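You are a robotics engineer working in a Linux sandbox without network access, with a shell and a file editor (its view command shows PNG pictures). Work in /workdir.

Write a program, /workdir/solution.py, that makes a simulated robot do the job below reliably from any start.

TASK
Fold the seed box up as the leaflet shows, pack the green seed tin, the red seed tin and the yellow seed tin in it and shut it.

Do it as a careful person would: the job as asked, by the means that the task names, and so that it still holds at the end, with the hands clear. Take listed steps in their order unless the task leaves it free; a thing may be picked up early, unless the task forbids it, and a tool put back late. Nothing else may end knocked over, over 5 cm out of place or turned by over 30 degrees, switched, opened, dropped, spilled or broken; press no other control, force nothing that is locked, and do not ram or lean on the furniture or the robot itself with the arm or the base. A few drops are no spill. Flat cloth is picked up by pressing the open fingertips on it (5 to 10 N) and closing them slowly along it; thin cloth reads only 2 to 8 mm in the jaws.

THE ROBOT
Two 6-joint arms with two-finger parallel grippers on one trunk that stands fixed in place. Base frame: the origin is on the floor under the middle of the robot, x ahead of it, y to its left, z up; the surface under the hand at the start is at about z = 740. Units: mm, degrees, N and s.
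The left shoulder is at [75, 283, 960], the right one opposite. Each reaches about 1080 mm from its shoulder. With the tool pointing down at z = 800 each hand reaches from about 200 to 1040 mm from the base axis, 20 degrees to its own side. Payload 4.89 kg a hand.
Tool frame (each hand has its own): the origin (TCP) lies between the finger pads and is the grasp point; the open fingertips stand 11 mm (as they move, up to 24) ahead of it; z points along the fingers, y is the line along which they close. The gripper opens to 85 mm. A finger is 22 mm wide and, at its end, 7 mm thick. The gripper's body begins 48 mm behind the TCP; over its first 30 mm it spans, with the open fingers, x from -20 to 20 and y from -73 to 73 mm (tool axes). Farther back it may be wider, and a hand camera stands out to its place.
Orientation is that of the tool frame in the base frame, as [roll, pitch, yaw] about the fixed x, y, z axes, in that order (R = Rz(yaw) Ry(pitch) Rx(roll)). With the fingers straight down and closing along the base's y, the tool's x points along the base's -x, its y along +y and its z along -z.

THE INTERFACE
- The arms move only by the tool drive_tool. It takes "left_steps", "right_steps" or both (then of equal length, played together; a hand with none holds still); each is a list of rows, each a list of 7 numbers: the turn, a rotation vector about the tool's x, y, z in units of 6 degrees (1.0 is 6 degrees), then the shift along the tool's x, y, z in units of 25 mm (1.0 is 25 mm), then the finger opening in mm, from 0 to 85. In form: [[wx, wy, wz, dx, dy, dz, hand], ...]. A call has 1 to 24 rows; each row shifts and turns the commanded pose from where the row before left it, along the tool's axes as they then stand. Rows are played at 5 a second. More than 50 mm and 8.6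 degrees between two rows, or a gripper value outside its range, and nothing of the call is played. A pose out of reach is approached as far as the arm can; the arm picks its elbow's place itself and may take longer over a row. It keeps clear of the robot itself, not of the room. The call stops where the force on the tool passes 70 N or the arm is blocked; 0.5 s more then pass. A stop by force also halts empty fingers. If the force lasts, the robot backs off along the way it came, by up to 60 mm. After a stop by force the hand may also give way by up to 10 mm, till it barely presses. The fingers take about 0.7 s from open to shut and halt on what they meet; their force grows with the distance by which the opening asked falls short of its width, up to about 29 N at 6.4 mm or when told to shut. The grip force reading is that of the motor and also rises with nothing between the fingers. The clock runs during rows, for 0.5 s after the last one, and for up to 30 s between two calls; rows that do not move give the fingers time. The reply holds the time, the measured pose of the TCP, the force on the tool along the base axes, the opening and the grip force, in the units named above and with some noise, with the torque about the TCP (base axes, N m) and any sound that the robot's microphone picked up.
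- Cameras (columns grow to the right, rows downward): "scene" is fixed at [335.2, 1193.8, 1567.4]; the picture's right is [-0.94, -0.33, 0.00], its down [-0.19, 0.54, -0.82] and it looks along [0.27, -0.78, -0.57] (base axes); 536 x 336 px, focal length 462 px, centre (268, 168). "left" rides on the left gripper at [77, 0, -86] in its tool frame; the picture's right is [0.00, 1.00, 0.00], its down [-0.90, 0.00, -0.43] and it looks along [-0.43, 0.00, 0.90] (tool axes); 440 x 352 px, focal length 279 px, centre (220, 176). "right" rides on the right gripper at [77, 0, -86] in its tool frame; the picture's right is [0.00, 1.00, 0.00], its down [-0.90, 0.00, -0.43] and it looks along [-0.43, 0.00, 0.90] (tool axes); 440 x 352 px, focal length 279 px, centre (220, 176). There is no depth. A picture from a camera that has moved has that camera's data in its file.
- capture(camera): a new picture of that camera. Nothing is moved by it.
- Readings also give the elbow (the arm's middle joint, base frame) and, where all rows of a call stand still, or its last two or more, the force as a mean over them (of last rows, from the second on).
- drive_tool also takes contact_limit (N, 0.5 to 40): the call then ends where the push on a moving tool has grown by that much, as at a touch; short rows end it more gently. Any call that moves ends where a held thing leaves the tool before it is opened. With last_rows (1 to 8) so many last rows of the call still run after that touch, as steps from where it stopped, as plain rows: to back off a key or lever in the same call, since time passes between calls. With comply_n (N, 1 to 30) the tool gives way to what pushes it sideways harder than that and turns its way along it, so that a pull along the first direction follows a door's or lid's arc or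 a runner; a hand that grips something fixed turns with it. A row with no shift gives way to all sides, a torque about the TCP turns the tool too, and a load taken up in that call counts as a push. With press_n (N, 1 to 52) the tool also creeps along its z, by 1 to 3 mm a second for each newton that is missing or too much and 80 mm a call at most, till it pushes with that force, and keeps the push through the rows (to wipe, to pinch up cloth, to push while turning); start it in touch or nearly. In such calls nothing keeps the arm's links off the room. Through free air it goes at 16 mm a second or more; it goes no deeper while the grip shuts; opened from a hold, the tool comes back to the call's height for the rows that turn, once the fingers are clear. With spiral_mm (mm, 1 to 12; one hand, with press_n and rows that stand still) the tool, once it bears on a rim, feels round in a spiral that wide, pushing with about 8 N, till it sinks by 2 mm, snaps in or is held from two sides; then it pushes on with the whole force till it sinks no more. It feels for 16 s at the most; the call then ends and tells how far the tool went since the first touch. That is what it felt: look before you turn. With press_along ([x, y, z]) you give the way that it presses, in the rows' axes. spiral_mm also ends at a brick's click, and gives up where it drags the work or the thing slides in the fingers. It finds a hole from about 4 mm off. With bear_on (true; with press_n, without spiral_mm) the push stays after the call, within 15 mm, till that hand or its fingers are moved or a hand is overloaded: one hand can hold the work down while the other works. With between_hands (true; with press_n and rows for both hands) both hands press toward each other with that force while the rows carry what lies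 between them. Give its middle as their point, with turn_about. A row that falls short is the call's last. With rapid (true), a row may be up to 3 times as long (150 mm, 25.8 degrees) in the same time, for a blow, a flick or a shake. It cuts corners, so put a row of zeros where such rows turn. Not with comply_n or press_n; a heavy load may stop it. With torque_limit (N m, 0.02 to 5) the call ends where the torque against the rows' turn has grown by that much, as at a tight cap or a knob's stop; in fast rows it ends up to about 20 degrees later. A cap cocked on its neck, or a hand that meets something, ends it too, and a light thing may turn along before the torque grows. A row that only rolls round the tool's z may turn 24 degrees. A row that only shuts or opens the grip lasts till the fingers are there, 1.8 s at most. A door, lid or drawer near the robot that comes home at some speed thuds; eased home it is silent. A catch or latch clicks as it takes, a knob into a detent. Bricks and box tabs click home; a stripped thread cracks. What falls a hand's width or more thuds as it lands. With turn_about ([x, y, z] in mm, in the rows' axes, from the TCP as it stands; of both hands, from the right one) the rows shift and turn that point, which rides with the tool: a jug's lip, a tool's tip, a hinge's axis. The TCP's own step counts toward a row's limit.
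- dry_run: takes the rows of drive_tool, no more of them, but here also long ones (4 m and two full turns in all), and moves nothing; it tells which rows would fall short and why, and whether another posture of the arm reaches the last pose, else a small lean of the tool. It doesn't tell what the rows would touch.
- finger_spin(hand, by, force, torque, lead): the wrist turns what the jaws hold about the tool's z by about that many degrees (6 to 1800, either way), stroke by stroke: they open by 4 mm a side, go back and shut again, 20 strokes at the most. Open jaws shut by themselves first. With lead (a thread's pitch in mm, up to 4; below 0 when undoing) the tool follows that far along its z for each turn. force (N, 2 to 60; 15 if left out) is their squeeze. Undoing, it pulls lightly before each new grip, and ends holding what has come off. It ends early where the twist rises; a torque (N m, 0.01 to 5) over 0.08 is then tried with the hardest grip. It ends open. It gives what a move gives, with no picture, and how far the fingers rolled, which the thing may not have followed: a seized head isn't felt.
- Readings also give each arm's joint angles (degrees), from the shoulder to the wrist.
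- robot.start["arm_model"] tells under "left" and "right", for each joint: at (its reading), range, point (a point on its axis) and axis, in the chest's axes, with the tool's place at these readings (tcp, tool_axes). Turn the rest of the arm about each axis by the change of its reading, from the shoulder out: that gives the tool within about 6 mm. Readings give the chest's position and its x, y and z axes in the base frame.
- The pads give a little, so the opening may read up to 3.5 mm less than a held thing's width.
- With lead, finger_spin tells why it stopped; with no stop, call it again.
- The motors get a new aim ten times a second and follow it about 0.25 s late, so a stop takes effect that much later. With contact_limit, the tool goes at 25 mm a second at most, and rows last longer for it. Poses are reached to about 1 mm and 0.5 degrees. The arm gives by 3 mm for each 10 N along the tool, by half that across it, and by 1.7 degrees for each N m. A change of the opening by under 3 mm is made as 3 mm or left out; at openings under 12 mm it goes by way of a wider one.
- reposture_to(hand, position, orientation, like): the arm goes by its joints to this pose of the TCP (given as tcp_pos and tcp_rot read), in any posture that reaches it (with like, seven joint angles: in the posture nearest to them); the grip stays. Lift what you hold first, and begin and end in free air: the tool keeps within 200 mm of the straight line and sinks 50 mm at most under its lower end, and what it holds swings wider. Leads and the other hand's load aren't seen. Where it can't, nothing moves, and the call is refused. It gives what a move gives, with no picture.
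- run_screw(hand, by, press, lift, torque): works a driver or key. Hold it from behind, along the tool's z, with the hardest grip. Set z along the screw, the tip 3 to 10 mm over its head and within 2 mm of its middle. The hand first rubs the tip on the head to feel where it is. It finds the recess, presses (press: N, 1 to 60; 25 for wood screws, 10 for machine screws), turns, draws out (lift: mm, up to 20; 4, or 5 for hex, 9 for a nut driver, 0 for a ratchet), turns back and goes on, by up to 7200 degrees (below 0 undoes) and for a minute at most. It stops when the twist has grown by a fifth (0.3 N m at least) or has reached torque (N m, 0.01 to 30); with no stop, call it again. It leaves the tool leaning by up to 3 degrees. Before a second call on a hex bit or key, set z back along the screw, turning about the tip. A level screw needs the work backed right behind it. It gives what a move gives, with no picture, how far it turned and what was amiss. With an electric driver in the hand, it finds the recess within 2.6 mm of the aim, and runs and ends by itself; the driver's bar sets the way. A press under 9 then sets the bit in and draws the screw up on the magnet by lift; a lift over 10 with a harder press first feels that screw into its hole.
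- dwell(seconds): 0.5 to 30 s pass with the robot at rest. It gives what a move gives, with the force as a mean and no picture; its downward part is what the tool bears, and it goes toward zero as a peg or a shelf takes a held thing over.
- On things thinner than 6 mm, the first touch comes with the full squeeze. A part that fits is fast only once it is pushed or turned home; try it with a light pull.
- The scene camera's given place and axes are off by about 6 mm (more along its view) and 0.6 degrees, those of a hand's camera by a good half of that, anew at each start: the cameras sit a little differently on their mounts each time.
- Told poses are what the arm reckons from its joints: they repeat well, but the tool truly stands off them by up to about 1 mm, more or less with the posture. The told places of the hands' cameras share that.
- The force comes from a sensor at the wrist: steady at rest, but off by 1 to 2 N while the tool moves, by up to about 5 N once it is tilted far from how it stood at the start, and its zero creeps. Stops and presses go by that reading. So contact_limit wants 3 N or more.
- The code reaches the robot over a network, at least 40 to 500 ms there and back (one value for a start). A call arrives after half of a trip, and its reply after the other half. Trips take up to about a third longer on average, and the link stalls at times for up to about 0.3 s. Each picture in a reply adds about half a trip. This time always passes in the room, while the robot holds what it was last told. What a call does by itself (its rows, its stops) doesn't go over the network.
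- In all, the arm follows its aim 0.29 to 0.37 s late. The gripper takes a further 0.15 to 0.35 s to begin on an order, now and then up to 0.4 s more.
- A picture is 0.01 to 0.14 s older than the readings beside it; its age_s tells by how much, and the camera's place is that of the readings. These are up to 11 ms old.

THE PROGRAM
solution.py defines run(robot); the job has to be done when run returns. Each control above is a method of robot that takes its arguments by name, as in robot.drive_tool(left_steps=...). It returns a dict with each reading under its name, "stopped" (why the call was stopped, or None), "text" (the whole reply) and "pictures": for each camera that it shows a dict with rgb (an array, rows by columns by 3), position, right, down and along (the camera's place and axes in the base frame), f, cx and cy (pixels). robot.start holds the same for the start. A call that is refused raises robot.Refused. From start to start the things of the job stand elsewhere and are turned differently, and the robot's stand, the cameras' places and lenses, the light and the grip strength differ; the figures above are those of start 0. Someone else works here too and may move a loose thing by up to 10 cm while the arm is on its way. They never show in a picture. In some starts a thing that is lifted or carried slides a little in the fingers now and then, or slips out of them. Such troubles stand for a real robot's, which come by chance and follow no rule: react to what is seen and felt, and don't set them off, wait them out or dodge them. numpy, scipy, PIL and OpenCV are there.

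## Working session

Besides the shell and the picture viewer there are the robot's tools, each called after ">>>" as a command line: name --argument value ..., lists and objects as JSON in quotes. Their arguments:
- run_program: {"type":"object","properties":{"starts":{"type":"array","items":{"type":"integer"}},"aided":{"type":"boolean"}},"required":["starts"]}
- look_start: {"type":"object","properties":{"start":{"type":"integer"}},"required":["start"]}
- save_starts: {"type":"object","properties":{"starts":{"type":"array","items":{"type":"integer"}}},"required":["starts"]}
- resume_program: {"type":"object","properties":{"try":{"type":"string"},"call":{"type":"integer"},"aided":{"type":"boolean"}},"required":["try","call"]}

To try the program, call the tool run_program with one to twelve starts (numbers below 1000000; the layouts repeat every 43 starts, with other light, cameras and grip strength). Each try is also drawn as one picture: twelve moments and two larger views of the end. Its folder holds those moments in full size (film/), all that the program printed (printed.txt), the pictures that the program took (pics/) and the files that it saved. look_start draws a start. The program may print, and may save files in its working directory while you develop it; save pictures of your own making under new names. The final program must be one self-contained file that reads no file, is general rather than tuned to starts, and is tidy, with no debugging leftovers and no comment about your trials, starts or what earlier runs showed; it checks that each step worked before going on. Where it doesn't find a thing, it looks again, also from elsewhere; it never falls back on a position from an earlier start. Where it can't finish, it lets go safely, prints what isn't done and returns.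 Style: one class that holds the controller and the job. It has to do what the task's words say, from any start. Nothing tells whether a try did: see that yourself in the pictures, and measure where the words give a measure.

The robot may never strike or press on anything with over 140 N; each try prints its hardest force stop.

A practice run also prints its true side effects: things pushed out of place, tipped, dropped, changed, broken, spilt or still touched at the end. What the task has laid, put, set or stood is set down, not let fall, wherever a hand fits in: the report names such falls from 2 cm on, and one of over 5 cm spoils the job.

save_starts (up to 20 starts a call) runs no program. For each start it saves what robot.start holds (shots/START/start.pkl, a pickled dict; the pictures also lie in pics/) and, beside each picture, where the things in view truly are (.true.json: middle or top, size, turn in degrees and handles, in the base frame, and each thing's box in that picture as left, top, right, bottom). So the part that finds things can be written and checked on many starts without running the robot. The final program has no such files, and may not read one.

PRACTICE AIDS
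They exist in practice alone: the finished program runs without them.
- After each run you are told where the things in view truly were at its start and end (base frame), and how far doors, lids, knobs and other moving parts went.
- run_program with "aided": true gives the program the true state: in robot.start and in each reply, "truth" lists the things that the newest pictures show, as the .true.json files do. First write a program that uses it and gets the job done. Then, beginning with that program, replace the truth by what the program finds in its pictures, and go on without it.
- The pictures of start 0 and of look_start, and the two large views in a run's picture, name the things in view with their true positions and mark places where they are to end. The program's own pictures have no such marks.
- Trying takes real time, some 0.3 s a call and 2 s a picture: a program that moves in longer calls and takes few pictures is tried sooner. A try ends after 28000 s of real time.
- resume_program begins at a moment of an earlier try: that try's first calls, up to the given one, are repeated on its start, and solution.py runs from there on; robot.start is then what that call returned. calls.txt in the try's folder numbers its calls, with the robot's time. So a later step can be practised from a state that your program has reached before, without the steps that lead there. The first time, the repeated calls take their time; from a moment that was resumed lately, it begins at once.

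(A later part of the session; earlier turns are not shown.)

```bash
cd /workdir; ls; wc -l src/*.py; cat src/a_head.py src/b_ctrl.py
```

```text
bak
exp
pics
runs
shots
solution.py
src
start0
tmp
tools
  101 src/a_head.py
  225 src/b_ctrl.py
  280 src/c_vision.py
  776 src/d_job.py
 1382 total
"""Folds the seed box, packs the three seed tins into it and shuts it.

Box frame: origin under the middle of the box's floor, u away from the robot, v toward the lid,
z up from the bench. Units are mm, degrees, N and s.
"""
import re
from contextlib import suppress
from types import SimpleNamespace

import cv2
import numpy as np
from scipy.optimize import least_squares
from scipy.spatial.transform import Rotation


def vec(*values):
    return np.array(values, float)


def unit(v):
    return np.asarray(v, float) / np.linalg.norm(v)


def sin(angle):
    return np.sin(np.radians(angle))


def cos(angle):
    return np.cos(np.radians(angle))


def wrap(angle, period=360):
    return (angle + period / 2) % period - period / 2


def about(axis, angle):
    return Rotation.from_rotvec(np.radians(angle) * np.asarray(axis, float)).as_matrix()


def heading(angle):
    """Direction in the box's v-z plane, counted from v toward z."""
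    return vec(0, cos(angle), sin(angle))


U, V, Z = np.eye(3)


def down(lean=0, yaw=0, tilt=0):
    """Tool pointing down, turned by yaw, its wrist leant toward -v by lean and toward -u by tilt."""
    return about(U, lean) @ about(V, -tilt) @ about(Z, yaw) @ np.diag([-1.0, 1.0, -1.0])


def other(hand):
    return "left" if hand == "right" else "right"


def mirrored(half):
    return half + [(-u, v) for u, v in reversed(half)]


def blank_panels():
    """Name: (parent, a point of its crease, direction away from the crease, outline when flat)."""
    panels = {
        "floor": (None, (0, 0), (0, 0), mirrored([(96.5, -91.6), (96.5, 91.4)])),
        "front wall": ("floor", (0, -91.6), (0, -1), mirrored([(97, -91.6), (97, -142.5)])),
        "wall top": ("front wall", (0, -142.5), (0, -1), mirrored([(95, -142.5), (95, -149.5)])),
        "inner wall": ("wall top", (0, -149.5), (0, -1), mirrored(
            [(95, -149.5), (92.3, -200.2), (72, -200.2), (70, -203.2), (37, -203.2), (35, -200.2)])),
        "back wall": ("floor", (0, 91.4), (0, 1), mirrored([(97, 91.4), (97, 142.4)])),
        "lid": ("back wall", (0, 142.4), (0, 1), mirrored([(93.5, 142.4), (93.5, 315.6)])),
        "flap": ("lid", (0, 315.6), (0, 1), mirrored([(88.5, 315.6), (76.3, 359.6)])),
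    }
    side = [(96.5, -88.3), (149, -88.3), (149, 88.3), (96.5, 88.3)]
    ear = [(99.5, 88.3), (147.2, 88.3), (147.2, 127.6), (136.5, 149.3), (99.5, 149.5)]
    wing = [(92, 146), (108.9, 154.8), (122.1, 170.5), (136, 195.2), (136, 293.6), (92, 311)]
    for flank, su in FLANKS.items():
        panels[f"{flank} side"] = ("floor", (su * 96.5, 0), (su, 0), [(su * u, v) for u, v in side])
        panels[f"{flank} wing"] = ("lid", (su * 92, 230), (su, 0), [(su * u, v) for u, v in wing])
        for end, sv in (("front", -1), ("back", 1)):
            panels[f"{flank} {end} ear"] = (
                f"{flank} side", (su * 122, sv * 88.3), (0, sv), [(su * u, sv * v) for u, v in ear])
    return panels


HANDS = ("left", "right")
FLANKS = {"near": -1, "far": 1}
PANELS = blank_panels()
CARD = 3.0
CARD_WARMTH = 0.26
EDGE_BLEED = 0.5
TIN = vec(84, 54, 19)
COLOURS = ("green", "red", "yellow")
SLOTS = {"green": (0, 48, 0), "red": (38, -27, 90), "yellow": (-38, -27, 90)}
LOCKED = {"front wall": 90, "wall top": 82, "inner wall": 98, "near side": 89.5, "far side": 89.5,
          "near front ear": 90, "far front ear": 90}
FRONT_CREASE = vec(0, -91.6, CARD / 2)
BACK_CREASE = vec(0, 91.4, CARD / 2)
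SETBACK = 110
# Ways to hold the box down: the hand, its spot (u, v), lean and force, and the v that the other hand looks from.
HOLDS = {"sides": ("right", (0, -25), 30, 42, 110), "front": ("left", (0, 40), -25, 35, -130),
         "lid": ("right", (0, 185), 30, 42, 320), "back": ("right", (30, 30), 33, 30, 260)}


class SeedBoxJob:
    """Controller for both arms, the vision that finds box and tins, and the job's steps."""

    class Failed(Exception):
        """A step could not be completed."""

    class Blocked(Failed):
        """A move was stopped by force or fell short."""

    def __init__(self, robot):
        self.robot = robot
        self.now = robot.start
        chest = np.array(robot.start["chest position"], float)
        self.shoulders = {h: chest + robot.start["arm_model"][h]["point"][0] for h in HANDS}
        self.height_errors = dict.fromkeys(HANDS, 0.0)
        self.aims = {h: (*self.measured(h), 85.0) for h in HANDS}
        self.pressing = {}
        self.hold = None
        self.mounts = {h: np.zeros(6) for h in HANDS}
        self.bench_colour = {}
        self.bench = 740.0
        self.bench_front = self.bench_end = None
        self.box = self.station = None
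        self.folds = dict.fromkeys(PANELS, 0.0)
        self.tins = {}
        self.fallen = set()
        self.unsettled = set()
        self.packed = set()

    # ---------------------------------------------------------------- readings and arm geometry

    def call(self, control, **arguments):
        reply = getattr(self.robot, control)(**arguments)
        self.now = {**self.now, **reply}
        return reply

    def measured(self, hand):
        turn = Rotation.from_euler("xyz", self.now[f"{hand}_tcp_rot"], degrees=True).as_matrix()
        return self.now[f"{hand}_tcp_pos"] - self.height_errors[hand] * Z, turn

    def opening(self, hand):
        return self.now[f"{hand}_grip_width"]

    @staticmethod
    def finger_spread(opening):
        return 37 - (85.4 - opening) / 2

    def tip_length(self, opening):
        """How far the fingertips stand ahead of the TCP; their links swing them forward as they shut."""
        return np.sqrt(57.5 ** 2 - self.finger_spread(opening) ** 2) - 32.6

    def arm_joints(self, hand, tcp, turn):
        """The arm's joints from the wrist inward, and how much further it could stretch."""
        side = 1 if hand == "left" else -1
        shoulder = self.shoulders[hand]
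        wrist = tcp - 242 * turn[:, 2]
        dx, dy = (wrist - shoulder)[:2]
        azimuth = np.arctan2(dy, dx) + side * np.arcsin(min(1, 134 / np.hypot(dx, dy)))
        ahead, across = vec(np.cos(azimuth), np.sin(azimuth), 0), vec(-np.sin(azimuth), np.cos(azimuth), 0)
        knuckle = wrist - 100 * unit(np.cross(turn[:, 2], across))
        out, up = (knuckle - shoulder) @ ahead, knuckle[2] - shoulder[2]
        stretch = np.hypot(out, up)
        pitch = np.arctan2(up, out) + np.arccos(min(1, (425 ** 2 + stretch ** 2 - 392 ** 2) / (850 * stretch)))
        elbow = shoulder + 425 * (np.cos(pitch) * ahead + np.sin(pitch) * Z)
        return [wrist, knuckle, knuckle + side * 127 * across, elbow], 817 - stretch

    def spare_reach(self, hand, pose):
        return self.arm_joints(hand, *pose[:2])[1]

    def robot_balls(self, hand, with_arm):
        """Balls (x, y, z, radius) that cover a gripper and, if asked, its arm."""
        def rod(start, end, radius):
            count = int(np.linalg.norm(end - start) / (0.7 * radius)) + 2
            return [np.append(point, radius) for point in np.linspace(start, end, count)]

        opening = self.opening(hand)
        tip, spread, swing = self.tip_length(opening), self.finger_spread(opening), 46 * (85 - opening) / 85
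        balls = []
        for s in (1, -1):
            inner, outer = vec(0, s * (13.2 + spread), tip - 44.5), vec(0, s * (31.2 + spread), tip - 51)
            crank = vec(0, s * (30.6 + 31.7 * cos(swing - 7)), -83 + 31.7 * sin(swing - 7))
            for x in (-7 * U, 7 * U):
                pad = x + vec(0, s * (opening / 2 + 4), tip)
                balls += rod(pad - 4 * Z, pad - 37 * Z, 5) + rod(inner + x, outer + x, 8)
                balls += rod(outer + x, crank + x, 8) + rod(inner + 2 * x, vec(0, s * 13.2, -77) + 2 * x, 7)
            balls += rod(vec(0, s * (opening / 2 + 7), tip - 11), inner, 7)
        if with_arm:
            balls += rod(-95 * Z, -200 * Z, 42) + [vec(-38, 0, -96, 26), vec(83, 0, -98, 25), vec(55, 0, -115, 15)]
        tcp, turn = self.measured(hand)
        balls = [np.append(turn @ ball[:3] + tcp, ball[3]) for ball in balls]
        if with_arm:
            joints = [tcp - 200 * turn[:, 2]] + self.arm_joints(hand, tcp, turn)[0]
            for start, end in zip(joints, joints[1:]):
                balls += rod(start, end, 52)
        return np.array(balls)

    # ---------------------------------------------------------------- moving

    def world(self, point):
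        return vec(*self.box[:2], self.bench) + about(Z, self.box[2]) @ np.asarray(point, float)

    def local(self, point):
        return about(Z, -self.box[2]) @ (point - self.world((0, 0, 0)))

    def base_pose(self, point, turn, opening=0, touch=(0, 0), span=None):
        """Tool pose that puts the spot touch (tool x, y) of the fingertips, opened to span, on a point."""
        tip = vec(*touch, self.tip_length(opening if span is None else span))
        return point - turn @ tip, turn, opening

    def pose(self, point, turn, opening=0, touch=(0, 0), span=None):
        """Like base_pose, with point and turn given in the box frame."""
        return self.base_pose(self.world(point), about(Z, self.box[2]) @ turn, opening, touch, span)

    def fingertip(self, hand, touch=(0, 0)):
        tcp, turn = self.measured(hand)
        return self.local(tcp + turn @ vec(*touch, self.tip_length(self.opening(hand))))

    def shifted(self, hand, shift, opening=None):
        tcp, turn, aimed = self.aims[hand]
        return tcp + shift, turn, aimed if opening is None else opening

    def anchor(self, hand):
        """Takes the measured pose for the commanded one, as holds in free air and after a stop."""
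        self.aims[hand] = (*self.measured(hand), self.aims[hand][2])

    def interpolate(self, paths, step):
        """Splits the hands' paths into equally many poses, each within one row of the one before."""
        previous, poses = dict(self.aims), {hand: [] for hand in paths}
        for goals in zip(*paths.values()):
            turns = [Rotation.from_matrix(previous[h][1].T @ g[1]).as_rotvec(True) for h, g in zip(paths, goals)]
            count = int(np.ceil(max(1, *(np.linalg.norm(t) / 8 for t in turns), *(
                np.linalg.norm(g[0] - previous[h][0]) / step for h, g in zip(paths, goals))) - 1e-6))
            for hand, goal, turn in zip(paths, goals, turns):
                tcp, start, _ = previous[hand]
                poses[hand] += [(tcp + (goal[0] - tcp) * k / count, start @ about(turn, k / count), goal[2])
                                for k in range(1, count + 1)]
                previous[hand] = goal
        return poses

    def rows(self, hand, poses):
        rows = []
        for tcp, turn, opening in poses:
            from_tcp, from_turn, _ = self.aims[hand]
            rows.append([*(Rotation.from_matrix(from_turn.T @ turn).as_rotvec(True) / 6).tolist(),
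                         *(from_turn.T @ (tcp - from_tcp) / 25).tolist(), float(opening)])
            self.aims[hand] = (tcp, turn, opening)
        return rows

    def drive(self, paths, step=40, carrying=False, **options):
        """Plays the hands' paths together. Tells whether they ran out, not ended by a touch or a slip."""
        poses = self.interpolate(paths, step)
        while any(poses.values()):
            steps = {f"{hand}_steps": self.rows(hand, path[:24]) for hand, path in poses.items()}
            reply = self.call("drive_tool", **steps, **options)
            stop = reply["stopped"] or ""
            if not stop and "as far as the arm can" not in reply["text"]:
                poses = {hand: path[24:] for hand, path in poses.items()}
                continue
            row = re.search(r"stopped in row (\d+)", reply["text"])
            done = int(row.group(1)) if row else 1
            for hand, path in poses.items():
                self.aims[hand] = (*self.measured(hand), path[min(done, len(path)) - 1][2])
            if "left the tool" in stop and not carrying:
                poses = self.interpolate({hand: path[done - 1:] for hand, path in poses.items()}, step)
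            elif "left the tool" in stop or (stop and "contact_limit" in options):
                return False
            else:
                if stop:
                    self.pressing.clear()
                    for hand in HANDS:
                        self.anchor(hand)
                raise self.Blocked(stop or "a pose was out of reach")
        return True

    def go(self, hand, *path, **options):
        return self.drive({hand: path}, **options)

    def travel(self, hand, goal, height=85):
        """Up to a safe height, across and down to a pose in free air."""
        def raised(pose):
            tip = pose[0] + pose[1][:, 2] * self.tip_length(pose[2])
            return pose[0] + Z * max(0, self.bench + height - tip[2]), *pose[1:]

        if hand == "left" and self.folds["back wall"] > 15:
            height = 270
        self.release(hand)
        path = []
        for pose in (raised(self.aims[hand]), raised(goal), goal):
            last = path[-1] if path else self.aims[hand]
            if np.linalg.norm(pose[0] - last[0]) > 1 or abs(pose[1] - last[1]).max() > 0.01 or pose[2] != last[2]:
                path.append(pose)
        if path:
            self.go(hand, *path, goal)
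            self.anchor(hand)

    def press(self, hand, path, force, direction, **options):
        """Follows a path while pushing along a direction of the base frame with that force."""
        along = self.aims[hand][1].T @ direction
        self.go(hand, *path, press_n=force, press_along=along.tolist(), **options)
        load = max(0, -direction @ self.now[f"{hand}_contact_force"])
        give = load * (0.28 + 0.25 * abs(direction[2]))
        creep = (self.measured(hand)[0] - self.aims[hand][0]) @ direction + give
        self.aims[hand] = self.shifted(hand, direction * creep)
        return load

    def downward(self, hand):
        """The way to press so that the arm, which gives outward as it gives upward, pushes straight down."""
        outward = unit((self.aims[hand][0] - self.shoulders[hand]) * (1, 1, 0))
        return -unit(Z + 0.2 * outward)

    def bear_down(self, hand, force, rows=6):
        """Presses down from just above a surface, and keeps pressing until the hand is released."""
        direction = self.downward(hand)
        load = self.press(hand, [self.shifted(hand, 2 * direction)] * rows, force, direction, bear_on=True)
        self.pressing[hand] = direction * (0.6 * force + 8)
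        return load > 0.6 * force

    def release(self, hand):
        if hand in self.pressing:
            back = -self.pressing.pop(hand)
            self.go(hand, self.shifted(hand, back), self.shifted(hand, back + 6 * Z), step=8)
            self.anchor(hand)
```

```bash
cd /workdir; cat src/d_job.py | head -420
```

```text
    def note_tins(self, view):
        """Updates the tins that this picture shows in full, or shows for the first time."""
        for colour in COLOURS:
            tin = self.find_tin(view, colour)
            if tin and (tin.whole or colour not in self.tins):
                self.tins[colour] = tin

    @property
    def locked(self):
        """Whether the inner wall holds the front wall and the sides upright."""
        return all(self.folds[name] == angle for name, angle in LOCKED.items())

    def locate(self, views, turns=range(-32, 33, 4), reach=130, unsure=()):
        """Updates the box's pose and its loose folds from pictures; tells whether they showed it well enough."""
        hinges = {name: 12 if name in unsure else 4 for name, angle in self.folds.items()
                  if (abs(angle) > 8 or name in unsure) and not (self.locked and name in LOCKED)}
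        fits = [self.fit_box(views, start, hinges) for start in (self.box, self.search_box(views, turns, reach))]
        scores = [sum(self.agreement(view, fit.box, fit.folds) for view in views) for fit in fits]
        moved = np.linalg.norm((fits[1].box - self.box) * (1, 1, 2)) > 10
        fit = fits[1] if scores[1] > scores[0] + 300 and (moved or not fits[0].good) else fits[0]
        if fit.good:
            self.box, self.folds = fit.box, fit.folds
        return fit.good

    def lookout(self, v, height=225, u=-40):
        return self.pose((u, v, height), down(), 85)

    def look(self, hand, v, options=({},)):
        """Finds the box anew, folded as in the likeliest of the options, if need be from other viewpoints."""
        outward = 1 if hand == "left" else -1
        for further, height, u in ((0, 225, -40), (20, 300, -70), (60, 260, 10)):
            self.travel(hand, self.lookout(v + outward * further, height, u))
            view = self.snap(hand)
            self.note_tins(view)
            option = self.likeliest(view, options)
            self.folds.update(option)
            if self.locate([view], unsure=option):
                return view
        raise self.Failed("the box can't be made out")

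    def look_on(self, options=({},)):
        """Looks with the hand that isn't holding the box."""
        holder, *_, v = HOLDS[self.hold]
        return self.look(other(holder), v, options)

    def measure(self, hinge, expected):
        """Reads a hinge's angle from a picture; of angles that look alike, the one nearest the expected."""
        is_ear = hinge.endswith(" ear")
        angles = sorted(range(-45 * is_ear, 121, 15), key=lambda angle: abs(angle - expected))
        view = self.look_on([{hinge: angle} for angle in [expected] + angles])
        if is_ear and self.folds[hinge] > 15:
            self.folds[hinge] = self.ear_angle(view, hinge)
        return self.folds[hinge]

    # ---------------------------------------------------------------- setting the work out

    def survey(self):
        """Finds the bench, the blank and the tins from above, and picks the place to work at."""
        for x, y, z in ((540, 250, 1100), (620, 330, 1120), (500, 170, 1060)):
            self.drive({hand: [(vec(x, side * y, z), down(), 85)] * 2 for hand, side in zip(HANDS, (1, -1))})
            views = [self.snap(hand) for hand in HANDS]
            if not self.find_bench(views):
                continue
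            self.box = vec(self.bench_front + 190, 150, 0)
            self.box = self.search_box(views, range(-180, 180, 4), 300)
            fit = self.fit_box(views, self.search_box(views[:1], range(-4, 5, 2), 20), mounts=HANDS, reaches=(16, 8, 4, 3))
            if fit.good:
                self.box, self.mounts = fit.box, fit.mounts
            for view in views:
                self.note_tins(view)
            if fit.good and self.find_bench(views) and len(self.tins) == len(COLOURS):
                break
        else:
            raise self.Failed("the bench, the blank or a tin was not found")
        x = self.bench_front + SETBACK
        y = next(y for y in range(260, -200, -5) if self.spare_reach(
            "right", self.base_pose(vec(x, y + 48, self.bench + 70), down())) > 24)
        self.station = vec(x, y, 0)

    def drag_box(self):
        """Drags the box toward the work place under a fingertip, which slips; the right camera watches."""
        watch = vec(self.station[0] - 30, min(self.box[1], self.station[1]) - 230, self.bench + 280)
        self.travel("right", self.base_pose(watch, down(18), 85))
        self.travel("left", self.pose((0, 40, 62), down()))
        if not self.land("left", self.pose((0, 40, CARD + 5), down()), 12, leeway=5 + TIN[2] * len(self.packed)):
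            return
        leeway = (85, 85) if self.folds["near side"] < 15 else (50, 30)
        for _ in range(6):
            if not self.locate([self.snap("right")], range(-16, 17, 4)):
                return
            way = (self.station - self.box)[:2]
            if (abs(way) < (3, 6)).all() or (abs(self.fingertip("left")[:2] - (0, 40)) > leeway).any():
                return
            way[1] *= way[0] > -40
            stroke = 1.3 * way * min(1, 1.3 * min(leeway) / np.linalg.norm(way))
            stroke[0] = max(stroke[0], self.bench_front + 25 - self.measured("left")[0][0])
            self.press("left", [self.shifted("left", vec(*stroke, 0))] * 2, 12, -Z, step=12)
            self.box = self.box + 0.6 * vec(*stroke, 0)

    def turn_box(self):
        """Pushes one end of the blank away from the robot, so that it swings round its other half."""
        angle = -np.clip(self.box[2], -16, 30)
        spot, pivot = (vec(-132, 255, 0), vec(0, -60, 0)) if angle < 0 else (vec(-92.5, -180, 0), vec(0, 180, 0))
        self.travel("right", self.base_pose(vec(self.station[0], -280, self.bench + 230), down(), 85))
        self.travel("left", self.pose(spot + vec(-14, 0, 12), down(), touch=(-11, 0)))
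        if self.go("left", self.pose(spot - 12 * U, down(), touch=(-11, 0)), step=4, contact_limit=6):
            turns = [about(Z, a) for a in np.linspace(0, angle, 6)]
            self.go("left", *(self.pose(pivot + t @ (spot - pivot), t @ down(), touch=(-11, 0)) for t in turns), step=8)
            self.box = vec(*self.world(pivot - turns[-1] @ pivot)[:2], self.box[2] + angle)
            self.go("left", self.shifted("left", -8 * U))

    def bring_box(self, slack):
        """Brings the box to the work place, square to the bench as long as its ends lie flat."""
        for _ in range(10):
            off = abs(self.box - self.station) / (6, 12, 2)
            askew = off[2] > slack and self.folds["front wall"] < 15
            if off[:2].max() <= slack and not askew:
                return
            self.clear_tins()
            if askew and off[:2].max() < 4:
                self.turn_box()
            else:
                self.drag_box()
            self.look("left", 110)
        raise self.Failed("the box could not be brought within reach of both hands")

    def feel_height(self, hand):
        """Presses on the blank to learn by how much the hand's told height is off."""
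        self.travel(hand, self.pose((0, 0, 30), down()))
        if self.land(hand, self.pose((0, 0, CARD + 5), down()), 12):
            self.height_errors[hand] += np.clip(self.fingertip(hand)[2] - CARD / 2, -2.5, 2.5)

    def calibrate(self):
        """Finds how each camera sits on its mount, from four views of the flat blank."""
        tours = {"left": [((0, 10, 130), down(-15, 70)), ((0, 300, 175), down(yaw=-90)), ((-40, 100, 240), down())],
                 "right": [((-20, 20, 130), down(20, -70)), ((-50, 30, 230), down()), ((0, -110, 175), down(yaw=90))]}
        self.bring_box(2.5)
        views = []
        for hand in reversed(HANDS):
            self.travel(other(hand), self.lookout(340 if hand == "right" else -170))
            views.append(self.snap(other(hand)))
            self.feel_height(hand)
            for point, turn in tours[hand]:
                self.travel(hand, self.pose(point, turn, 85))
                views.append(self.snap(hand))
        alone = [self.fit_box([view], self.search_box([view], [0], 24), reaches=(12, 8, 6)) for view in views]
        fit = self.fit_box(views, self.box, mounts=HANDS, reaches=(16, 8, 4, 3), traces=[t for f in alone for t in f.traces])
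        if fit.share < 0.85:
            self.look("left", 110)
            return False
        self.box, self.mounts = fit.box, fit.mounts
        self.bench_front = self.bench_border(views, (self.bench_front - 30, -300), (60, 1100), 0) or self.bench_front
        self.station[0] = self.bench_front + SETBACK
        return True

    def set_out(self):
        self.repeat("the cameras' views of the blank don't agree", self.calibrate)
        self.bring_box(1)

    # ---------------------------------------------------------------- sliding tins

    @staticmethod
    def gap(one, two):
        """Clear distance between rectangles (middle, turn, half sizes); the first may have many middles."""
        gaps = []
        for angle in (one[1], one[1] + 90, two[1], two[1] + 90):
            extent = sum(r[2][0] * abs(cos(angle - r[1])) + r[2][1] * abs(sin(angle - r[1])) for r in (one, two))
            gaps.append(abs((one[0] - two[0]) @ vec(cos(angle), sin(angle))) - extent)
        return np.max(gaps, axis=0)

    def wall_gap(self, rectangle):
        """Clear distance between a rectangle inside the box and its walls."""
        middles, turn, half = rectangle
        spots = (middles - self.box[:2]) @ about(Z, self.box[2])[:2, :2]
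        room = vec(95, 86.5) - abs(about(Z, turn - self.box[2])[:2, :2]) @ half
        return (room - abs(spots - (0, 3))).min(axis=-1)

    @staticmethod
    def patch(box, v, half):
        return box[:2] + v * vec(-sin(box[2]), cos(box[2])), box[2], half

    def footprint(self, box):
        if self.locked:
            return self.patch(box, 130, (100, 225))
        return self.patch(box, 77, (148, 280))

    def work_area(self):
        """What has to be free of tins: the blank's way to the work place and the fingers' room there."""
        way = [self.footprint(self.box + share * (self.station - self.box)) for share in (0.25, 0.5, 0.75, 1)]
        if self.locked:
            return way
        return way + [self.patch(self.station, -220, (25, 25)), self.patch(self.station, -45, (185, 95))]

    def in_box(self, tin):
        return self.locked and self.wall_gap((tin.at, 0, vec(0, 0))) > 0

    def box_gap(self, tin, spots, half):
        """Clear distance from the box's walls of a rectangle, turned like the tin and on its side of them."""
        rectangle = (spots, tin.turn, vec(*half))
        return self.wall_gap(rectangle) if self.in_box(tin) else self.gap(rectangle, self.footprint(self.box))

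    def neighbours(self, tin):
        return [(t.at, t.turn, TIN[:2] / 2) for t in self.tins.values() if t.colour != tin.colour]

    def grasp_room(self, tin, spots):
        """By how much the tin, lying at these spots, is within reach and leaves room for the open fingers."""
        fingers, hand = ((12, 41), (12, 44)) if self.in_box(tin) else ((15, 52), (40, 70))
        rooms = [895 - np.linalg.norm(spots - self.shoulders["right"][:2], axis=-1),
                 self.bench_front + 290 - spots[..., 0], self.box_gap(tin, spots, hand)]
        return np.min(rooms + [self.gap((spots, tin.turn, fingers), thing) for thing in self.neighbours(tin)], axis=0)

    def free_spot(self, tin, keep_off, to_grasp):
        """The nearest fit spot that the tin can be slid to in a straight line, with that spot's cost."""
        if self.in_box(tin):
            spots = self.box[:2] + np.mgrid[-60:61:4, -60:61:4].reshape(2, -1).T
        else:
            spots = np.mgrid[self.bench_front + 55:self.bench_front + 450:12, self.bench_end + 55:150:12].reshape(2, -1).T
            spots = spots[(spots[:, 0] < self.bench_front + 270) | (spots <= tin.at + 1).all(axis=1)]
        way = tin.at + (spots - tin.at) * np.linspace(0, 1, 12)[:, None, None]
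        room = self.grasp_room(tin, spots)
        cost = np.linalg.norm(spots - tin.at, axis=1) + 3 * (18 - room).clip(0, 18) + 1000 * to_grasp * (room < 0)
        passed = [self.gap((way, tin.turn, TIN[:2] / 2), thing) for thing in self.neighbours(tin)]
        for gaps in passed + [self.box_gap(tin, way, TIN[:2] / 2)]:
            cost += 30 * (np.minimum(gaps[0], 10) - gaps.min(axis=0)).clip(0) + 6 * (30 - gaps[-1]).clip(0)
        for thing in keep_off:
            cost += 60 * (22 - self.gap((spots, tin.turn, TIN[:2] / 2), thing)).clip(0)
        return spots[cost.argmin()], cost.min()

    def reach_over(self, spot, height):
        """The shut right hand over a spot, tilted to reach far and to stay clear of what stands behind."""
        dx, dy = spot - self.shoulders["right"][:2]
        far = max((np.hypot(dx, dy) - 800) / 4.5, (spot[0] - self.bench_front - 200) / 5)
        turn = about(Z, min(25, np.degrees(np.arctan2(dy, dx)))) @ down(tilt=np.clip(far, 0, 45))
        return self.base_pose(vec(*spot, self.bench + TIN[2]) - turn[:, 2] * height, turn)

    def search_tin(self, colour):
        """Looks over the bench for a tin that is not where it was."""
        for x, y in ((70, self.box[1] - 90), (60, -180), (130, -60), (30, -300), (160, -260)):
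            self.travel("right", self.base_pose(vec(self.bench_front + x, y, self.bench + 290), down(tilt=10), 85))
            tin = self.find_tin(self.snap("right"), colour)
            if tin:
                return tin
        raise self.Failed(f"the {colour} tin was not found")

    def look_at_tin(self, colour, viewpoint):
        """Looks at a tin from close by. Returns it if it lies about where it was thought to."""
        known = self.tins[colour]
        self.travel("right", (*viewpoint[:2], 85))
        view = self.snap("right")
        self.note_tins(view)
        tin = self.tins[colour] = self.find_tin(view, colour) or self.search_tin(colour)
        return tin if np.linalg.norm(tin.at - known.at) < (40 if tin.whole else 12) else None

    def sweep_walls(self, spot):
        """Sweeps the fingertips over the walls next to a spot, which pushes off a tin that leans on one there."""
        spot = self.local(vec(*spot, self.bench + 57))
        for outward, distance, turn in ((U, 96.5, down(tilt=25)), (-U, 96.5, down(tilt=25)), (-V, 88, down(yaw=90))):
            beyond = spot @ outward - distance
            if abs(beyond) < 55 and abs(spot @ np.cross(outward, Z)) < 110:
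                wall, way = spot - beyond * outward, np.sign(beyond) * outward
                self.travel("right", self.pose(wall - 45 * way, turn, 30, (11, 0)), height=100)
                self.go("right", self.pose(wall + 25 * way, turn, 30, (11, 0)), step=8, contact_limit=8)

    def slide_tin(self, colour, keep_off=(), to_grasp=False):
        """Slides a tin under a fingertip to a better spot. One that stands or leans is drawn over crosswise."""
        at, unsettled = self.tins[colour].at, colour in self.unsettled
        overhead = self.base_pose(vec(at[0], at[1] - 22, self.bench + 200), down(25, -90))
        tin = self.look_at_tin(colour, overhead if unsettled else self.reach_over(at, 90))
        if tin is None:
            return
        tcp, turn, _ = touching = self.reach_over(tin.at, 5)
        self.travel("right", (tcp + (25 if tin.whole and not unsettled else 85) * Z, turn, 0))
        landed = self.land("right", touching, 8, leeway=80)
        if landed and self.fingertip("right")[2] < TIN[2] + 2 * CARD:
            spot = self.free_spot(tin, keep_off, to_grasp)[0]
            self.press("right", [self.shifted("right", vec(*(spot - tin.at), 0))] * 3, 8, -Z, step=12)
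            self.unsettled.discard(colour)
            tin.at = spot
            self.look_at_tin(colour, self.reach_over(spot, 90))
            return
        self.unsettled.add(colour)
        if landed:
            across = vec(-sin(tin.turn), cos(tin.turn), 0)
            away = np.sign(across[:2] @ (tin.at - self.box[:2])) * (-1 if self.in_box(tin) else 1)
            self.press("right", [self.shifted("right", 40 * away * across)] * 3, 8, -Z, step=12)
        if self.locked:
            self.sweep_walls(tin.at)
            self.look("right", -50)

    def clear_tins(self):
        """Slides away the tins that lie in the work area, the one with the easiest way first."""
        for _ in range(9):
            area = self.work_area()
            in_way = [t for t in self.tins.values() if not self.in_box(t)
                      and min(self.gap((t.at, t.turn, TIN[:2] / 2), a) for a in area) < 5]
            if not in_way:
                return
            self.slide_tin(min(in_way, key=lambda t: self.free_spot(t, area, False)[1]).colour, area)
        raise self.Failed("a tin stays in the way")

    # ---------------------------------------------------------------- holding the box

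    def land(self, hand, above, force, leeway=5):
        """Lowers a hand gently to a pose just above a surface and bears down. Tells whether it was there."""
        if not self.go(hand, above, step=8, contact_limit=6):
            if self.measured(hand)[0][2] > above[0][2] + leeway:
                return False
        return self.bear_down(hand, force) and self.measured(hand)[0][2] > above[0][2] - 14

    def pin(self, hold):
        """Pins the box down with one hand, unless it is held so already; the other sees where it then lies."""
        hand, spot, lean, force, look_from = HOLDS[hold]
        if self.hold == hold and hand in self.pressing:
            return
        self.hold = hold
        for _ in range(4):
            self.bring_box(3)
            self.travel(other(hand), self.lookout(look_from))
            self.travel(hand, self.pose((*spot, 60), down(lean)))
            before = self.box
            landed = self.land(hand, self.pose((*spot, CARD + 5), down(lean)), force)
            self.look_on()
            if landed and np.linalg.norm(self.box[:2] - before[:2]) < 12:
                return
            self.travel(hand, self.pose((*spot, 90), down(lean)))
        raise self.Failed("the box could not be held down")

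    def repeat(self, what, action, *arguments, tries=4):
        """Runs an action, which tells whether it worked, until it does."""
        for _ in range(tries):
            try:
                if action(*arguments):
                    return
            except self.Blocked:
                self.let_go()
        raise self.Failed(what)

    # ---------------------------------------------------------------- folding

    def catch_edge(self, hand, edge, outward, turn, touch, force):
        """Sets a fingertip down beside a flat panel and pushes on its edge. Tells whether it met it."""
        self.travel(hand, self.pose(edge + 10 * outward + 10 * Z, turn, touch=touch))
        self.go(hand, self.pose(edge + 8 * outward - Z, turn, touch=touch), step=6)
        inward = about(Z, self.box[2]) @ -outward
        for push in (6, force):
            load = self.press(hand, [self.aims[hand]] * 6, push, inward)
        if load > 0.5 * force and abs((self.fingertip(hand, touch) - edge) @ outward) < 12:
            return True
        self.go(hand, self.shifted(hand, -15 * inward), self.shifted(hand, 20 * Z - 15 * inward))
        return False

    def swing(self, hand, name, along, length, radius, peak, turn):
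        """Lifts a panel by the friction on its edge and swings it about its crease to the peak angle.

        Returns the poses on that arc by angle, or None if the edge was missed."""
        _, crease, outward, _ = PANELS[name]
        outward = vec(*outward, 0)
        pivot = vec(*crease, 0) * abs(outward) + along * abs(np.cross(outward, Z))
        touch = (-11 * np.sign(turn[:, 0] @ outward), -5 * np.sign(np.round(turn[2, 1], 1)))

        def arc(angle, beyond=0):
            face = outward * (radius * cos(angle) + 1.5 * sin(angle)) + Z * (radius * sin(angle) - 1.5 * cos(angle))
            return self.pose(pivot + 1.5 * Z + face + beyond * outward, turn, touch=touch)

        if self.folds[name] < 15:
            if not self.catch_edge(hand, pivot + length * outward, outward, turn, touch, 20):
                return None
            pivot += outward * ((self.fingertip(hand, touch) - pivot) @ outward - length)
            out = about(Z, self.box[2]) @ outward
            rise = [self.shifted(hand, length * (out * (cos(a) - 1) + Z * sin(a))) for a in np.linspace(3, 39, 13)]
            self.press(hand, rise, 20, -out * cos(12) - Z * sin(12))
        else:
            self.travel(hand, arc(8, 25))
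            self.go(hand, *(arc(a) for a in (8, 25, 40)), step=8)
        self.go(hand, *(arc(a) for a in np.linspace(58, peak, int(peak / 13))))
        onward = unit(arc(peak + 1)[0] - arc(peak)[0])
        for _ in range(2):
            self.go(hand, self.shifted(hand, onward * (onward @ (arc(peak)[0] - self.measured(hand)[0]))))
        return arc

    def back_off(self, hand, arc, peak, rest):
        self.release(hand)
        self.go(hand, *(arc(a) for a in np.linspace(peak, rest - 15, 5)[1:]), arc(rest - 15, 15))

    def fold_side(self, flank):
        """Folds a side far over, which bends its ears back, and holds it there so that it stays square."""
        name = f"{flank} side"
        self.pin("sides")
        arc = self.swing("left", name, 25, 50.5, 38, 150, down(-20))
        if arc:
            self.bear_down("left", 20, rows=24)
            self.call("dwell", seconds=3)
            self.back_off("left", arc, 150, 88)
            self.folds.update({name: 92, f"{flank} front ear": -40, f"{flank} back ear": -40})
        return self.measure(name, self.folds[name]) > 78

    def fold_sides(self):
        for flank in FLANKS:
            self.repeat(f"the {flank} side doesn't stay up", self.fold_side, flank)

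    def sweep_ear(self, hand, su, sv):
        """Sweeps an ear inward, slowly where it scrapes on the card, so far that it springs back to about square.

        Tells whether the way was free."""
        def arc(angle, height=20):
            return self.pose((su * (96.5 - 42 * sin(angle)), sv * (88.3 + 42 * cos(angle)), height), turn)

        turn = down(-20 * sv, tilt=10 * (su > 0 > sv))
        self.travel(hand, arc(-112, 70))
        if not self.go(hand, arc(-112), step=8, contact_limit=8):
            return False
        angles = (*range(-95, -10, 20), *range(-10, 50, 5), *np.linspace(54, 144, 6), *[144] * 3, 116, 88, 60)
        return self.go(hand, *(arc(a) for a in angles))

    def fold_back_ear(self, flank):
        """Sweeps a back ear inward and pinches it flat on its side, so that it stays clear of the back wall."""
        su, name, turn = FLANKS[flank], f"{flank} back ear", down(-20, -90)

        def sweep(angle, opening=0):
```

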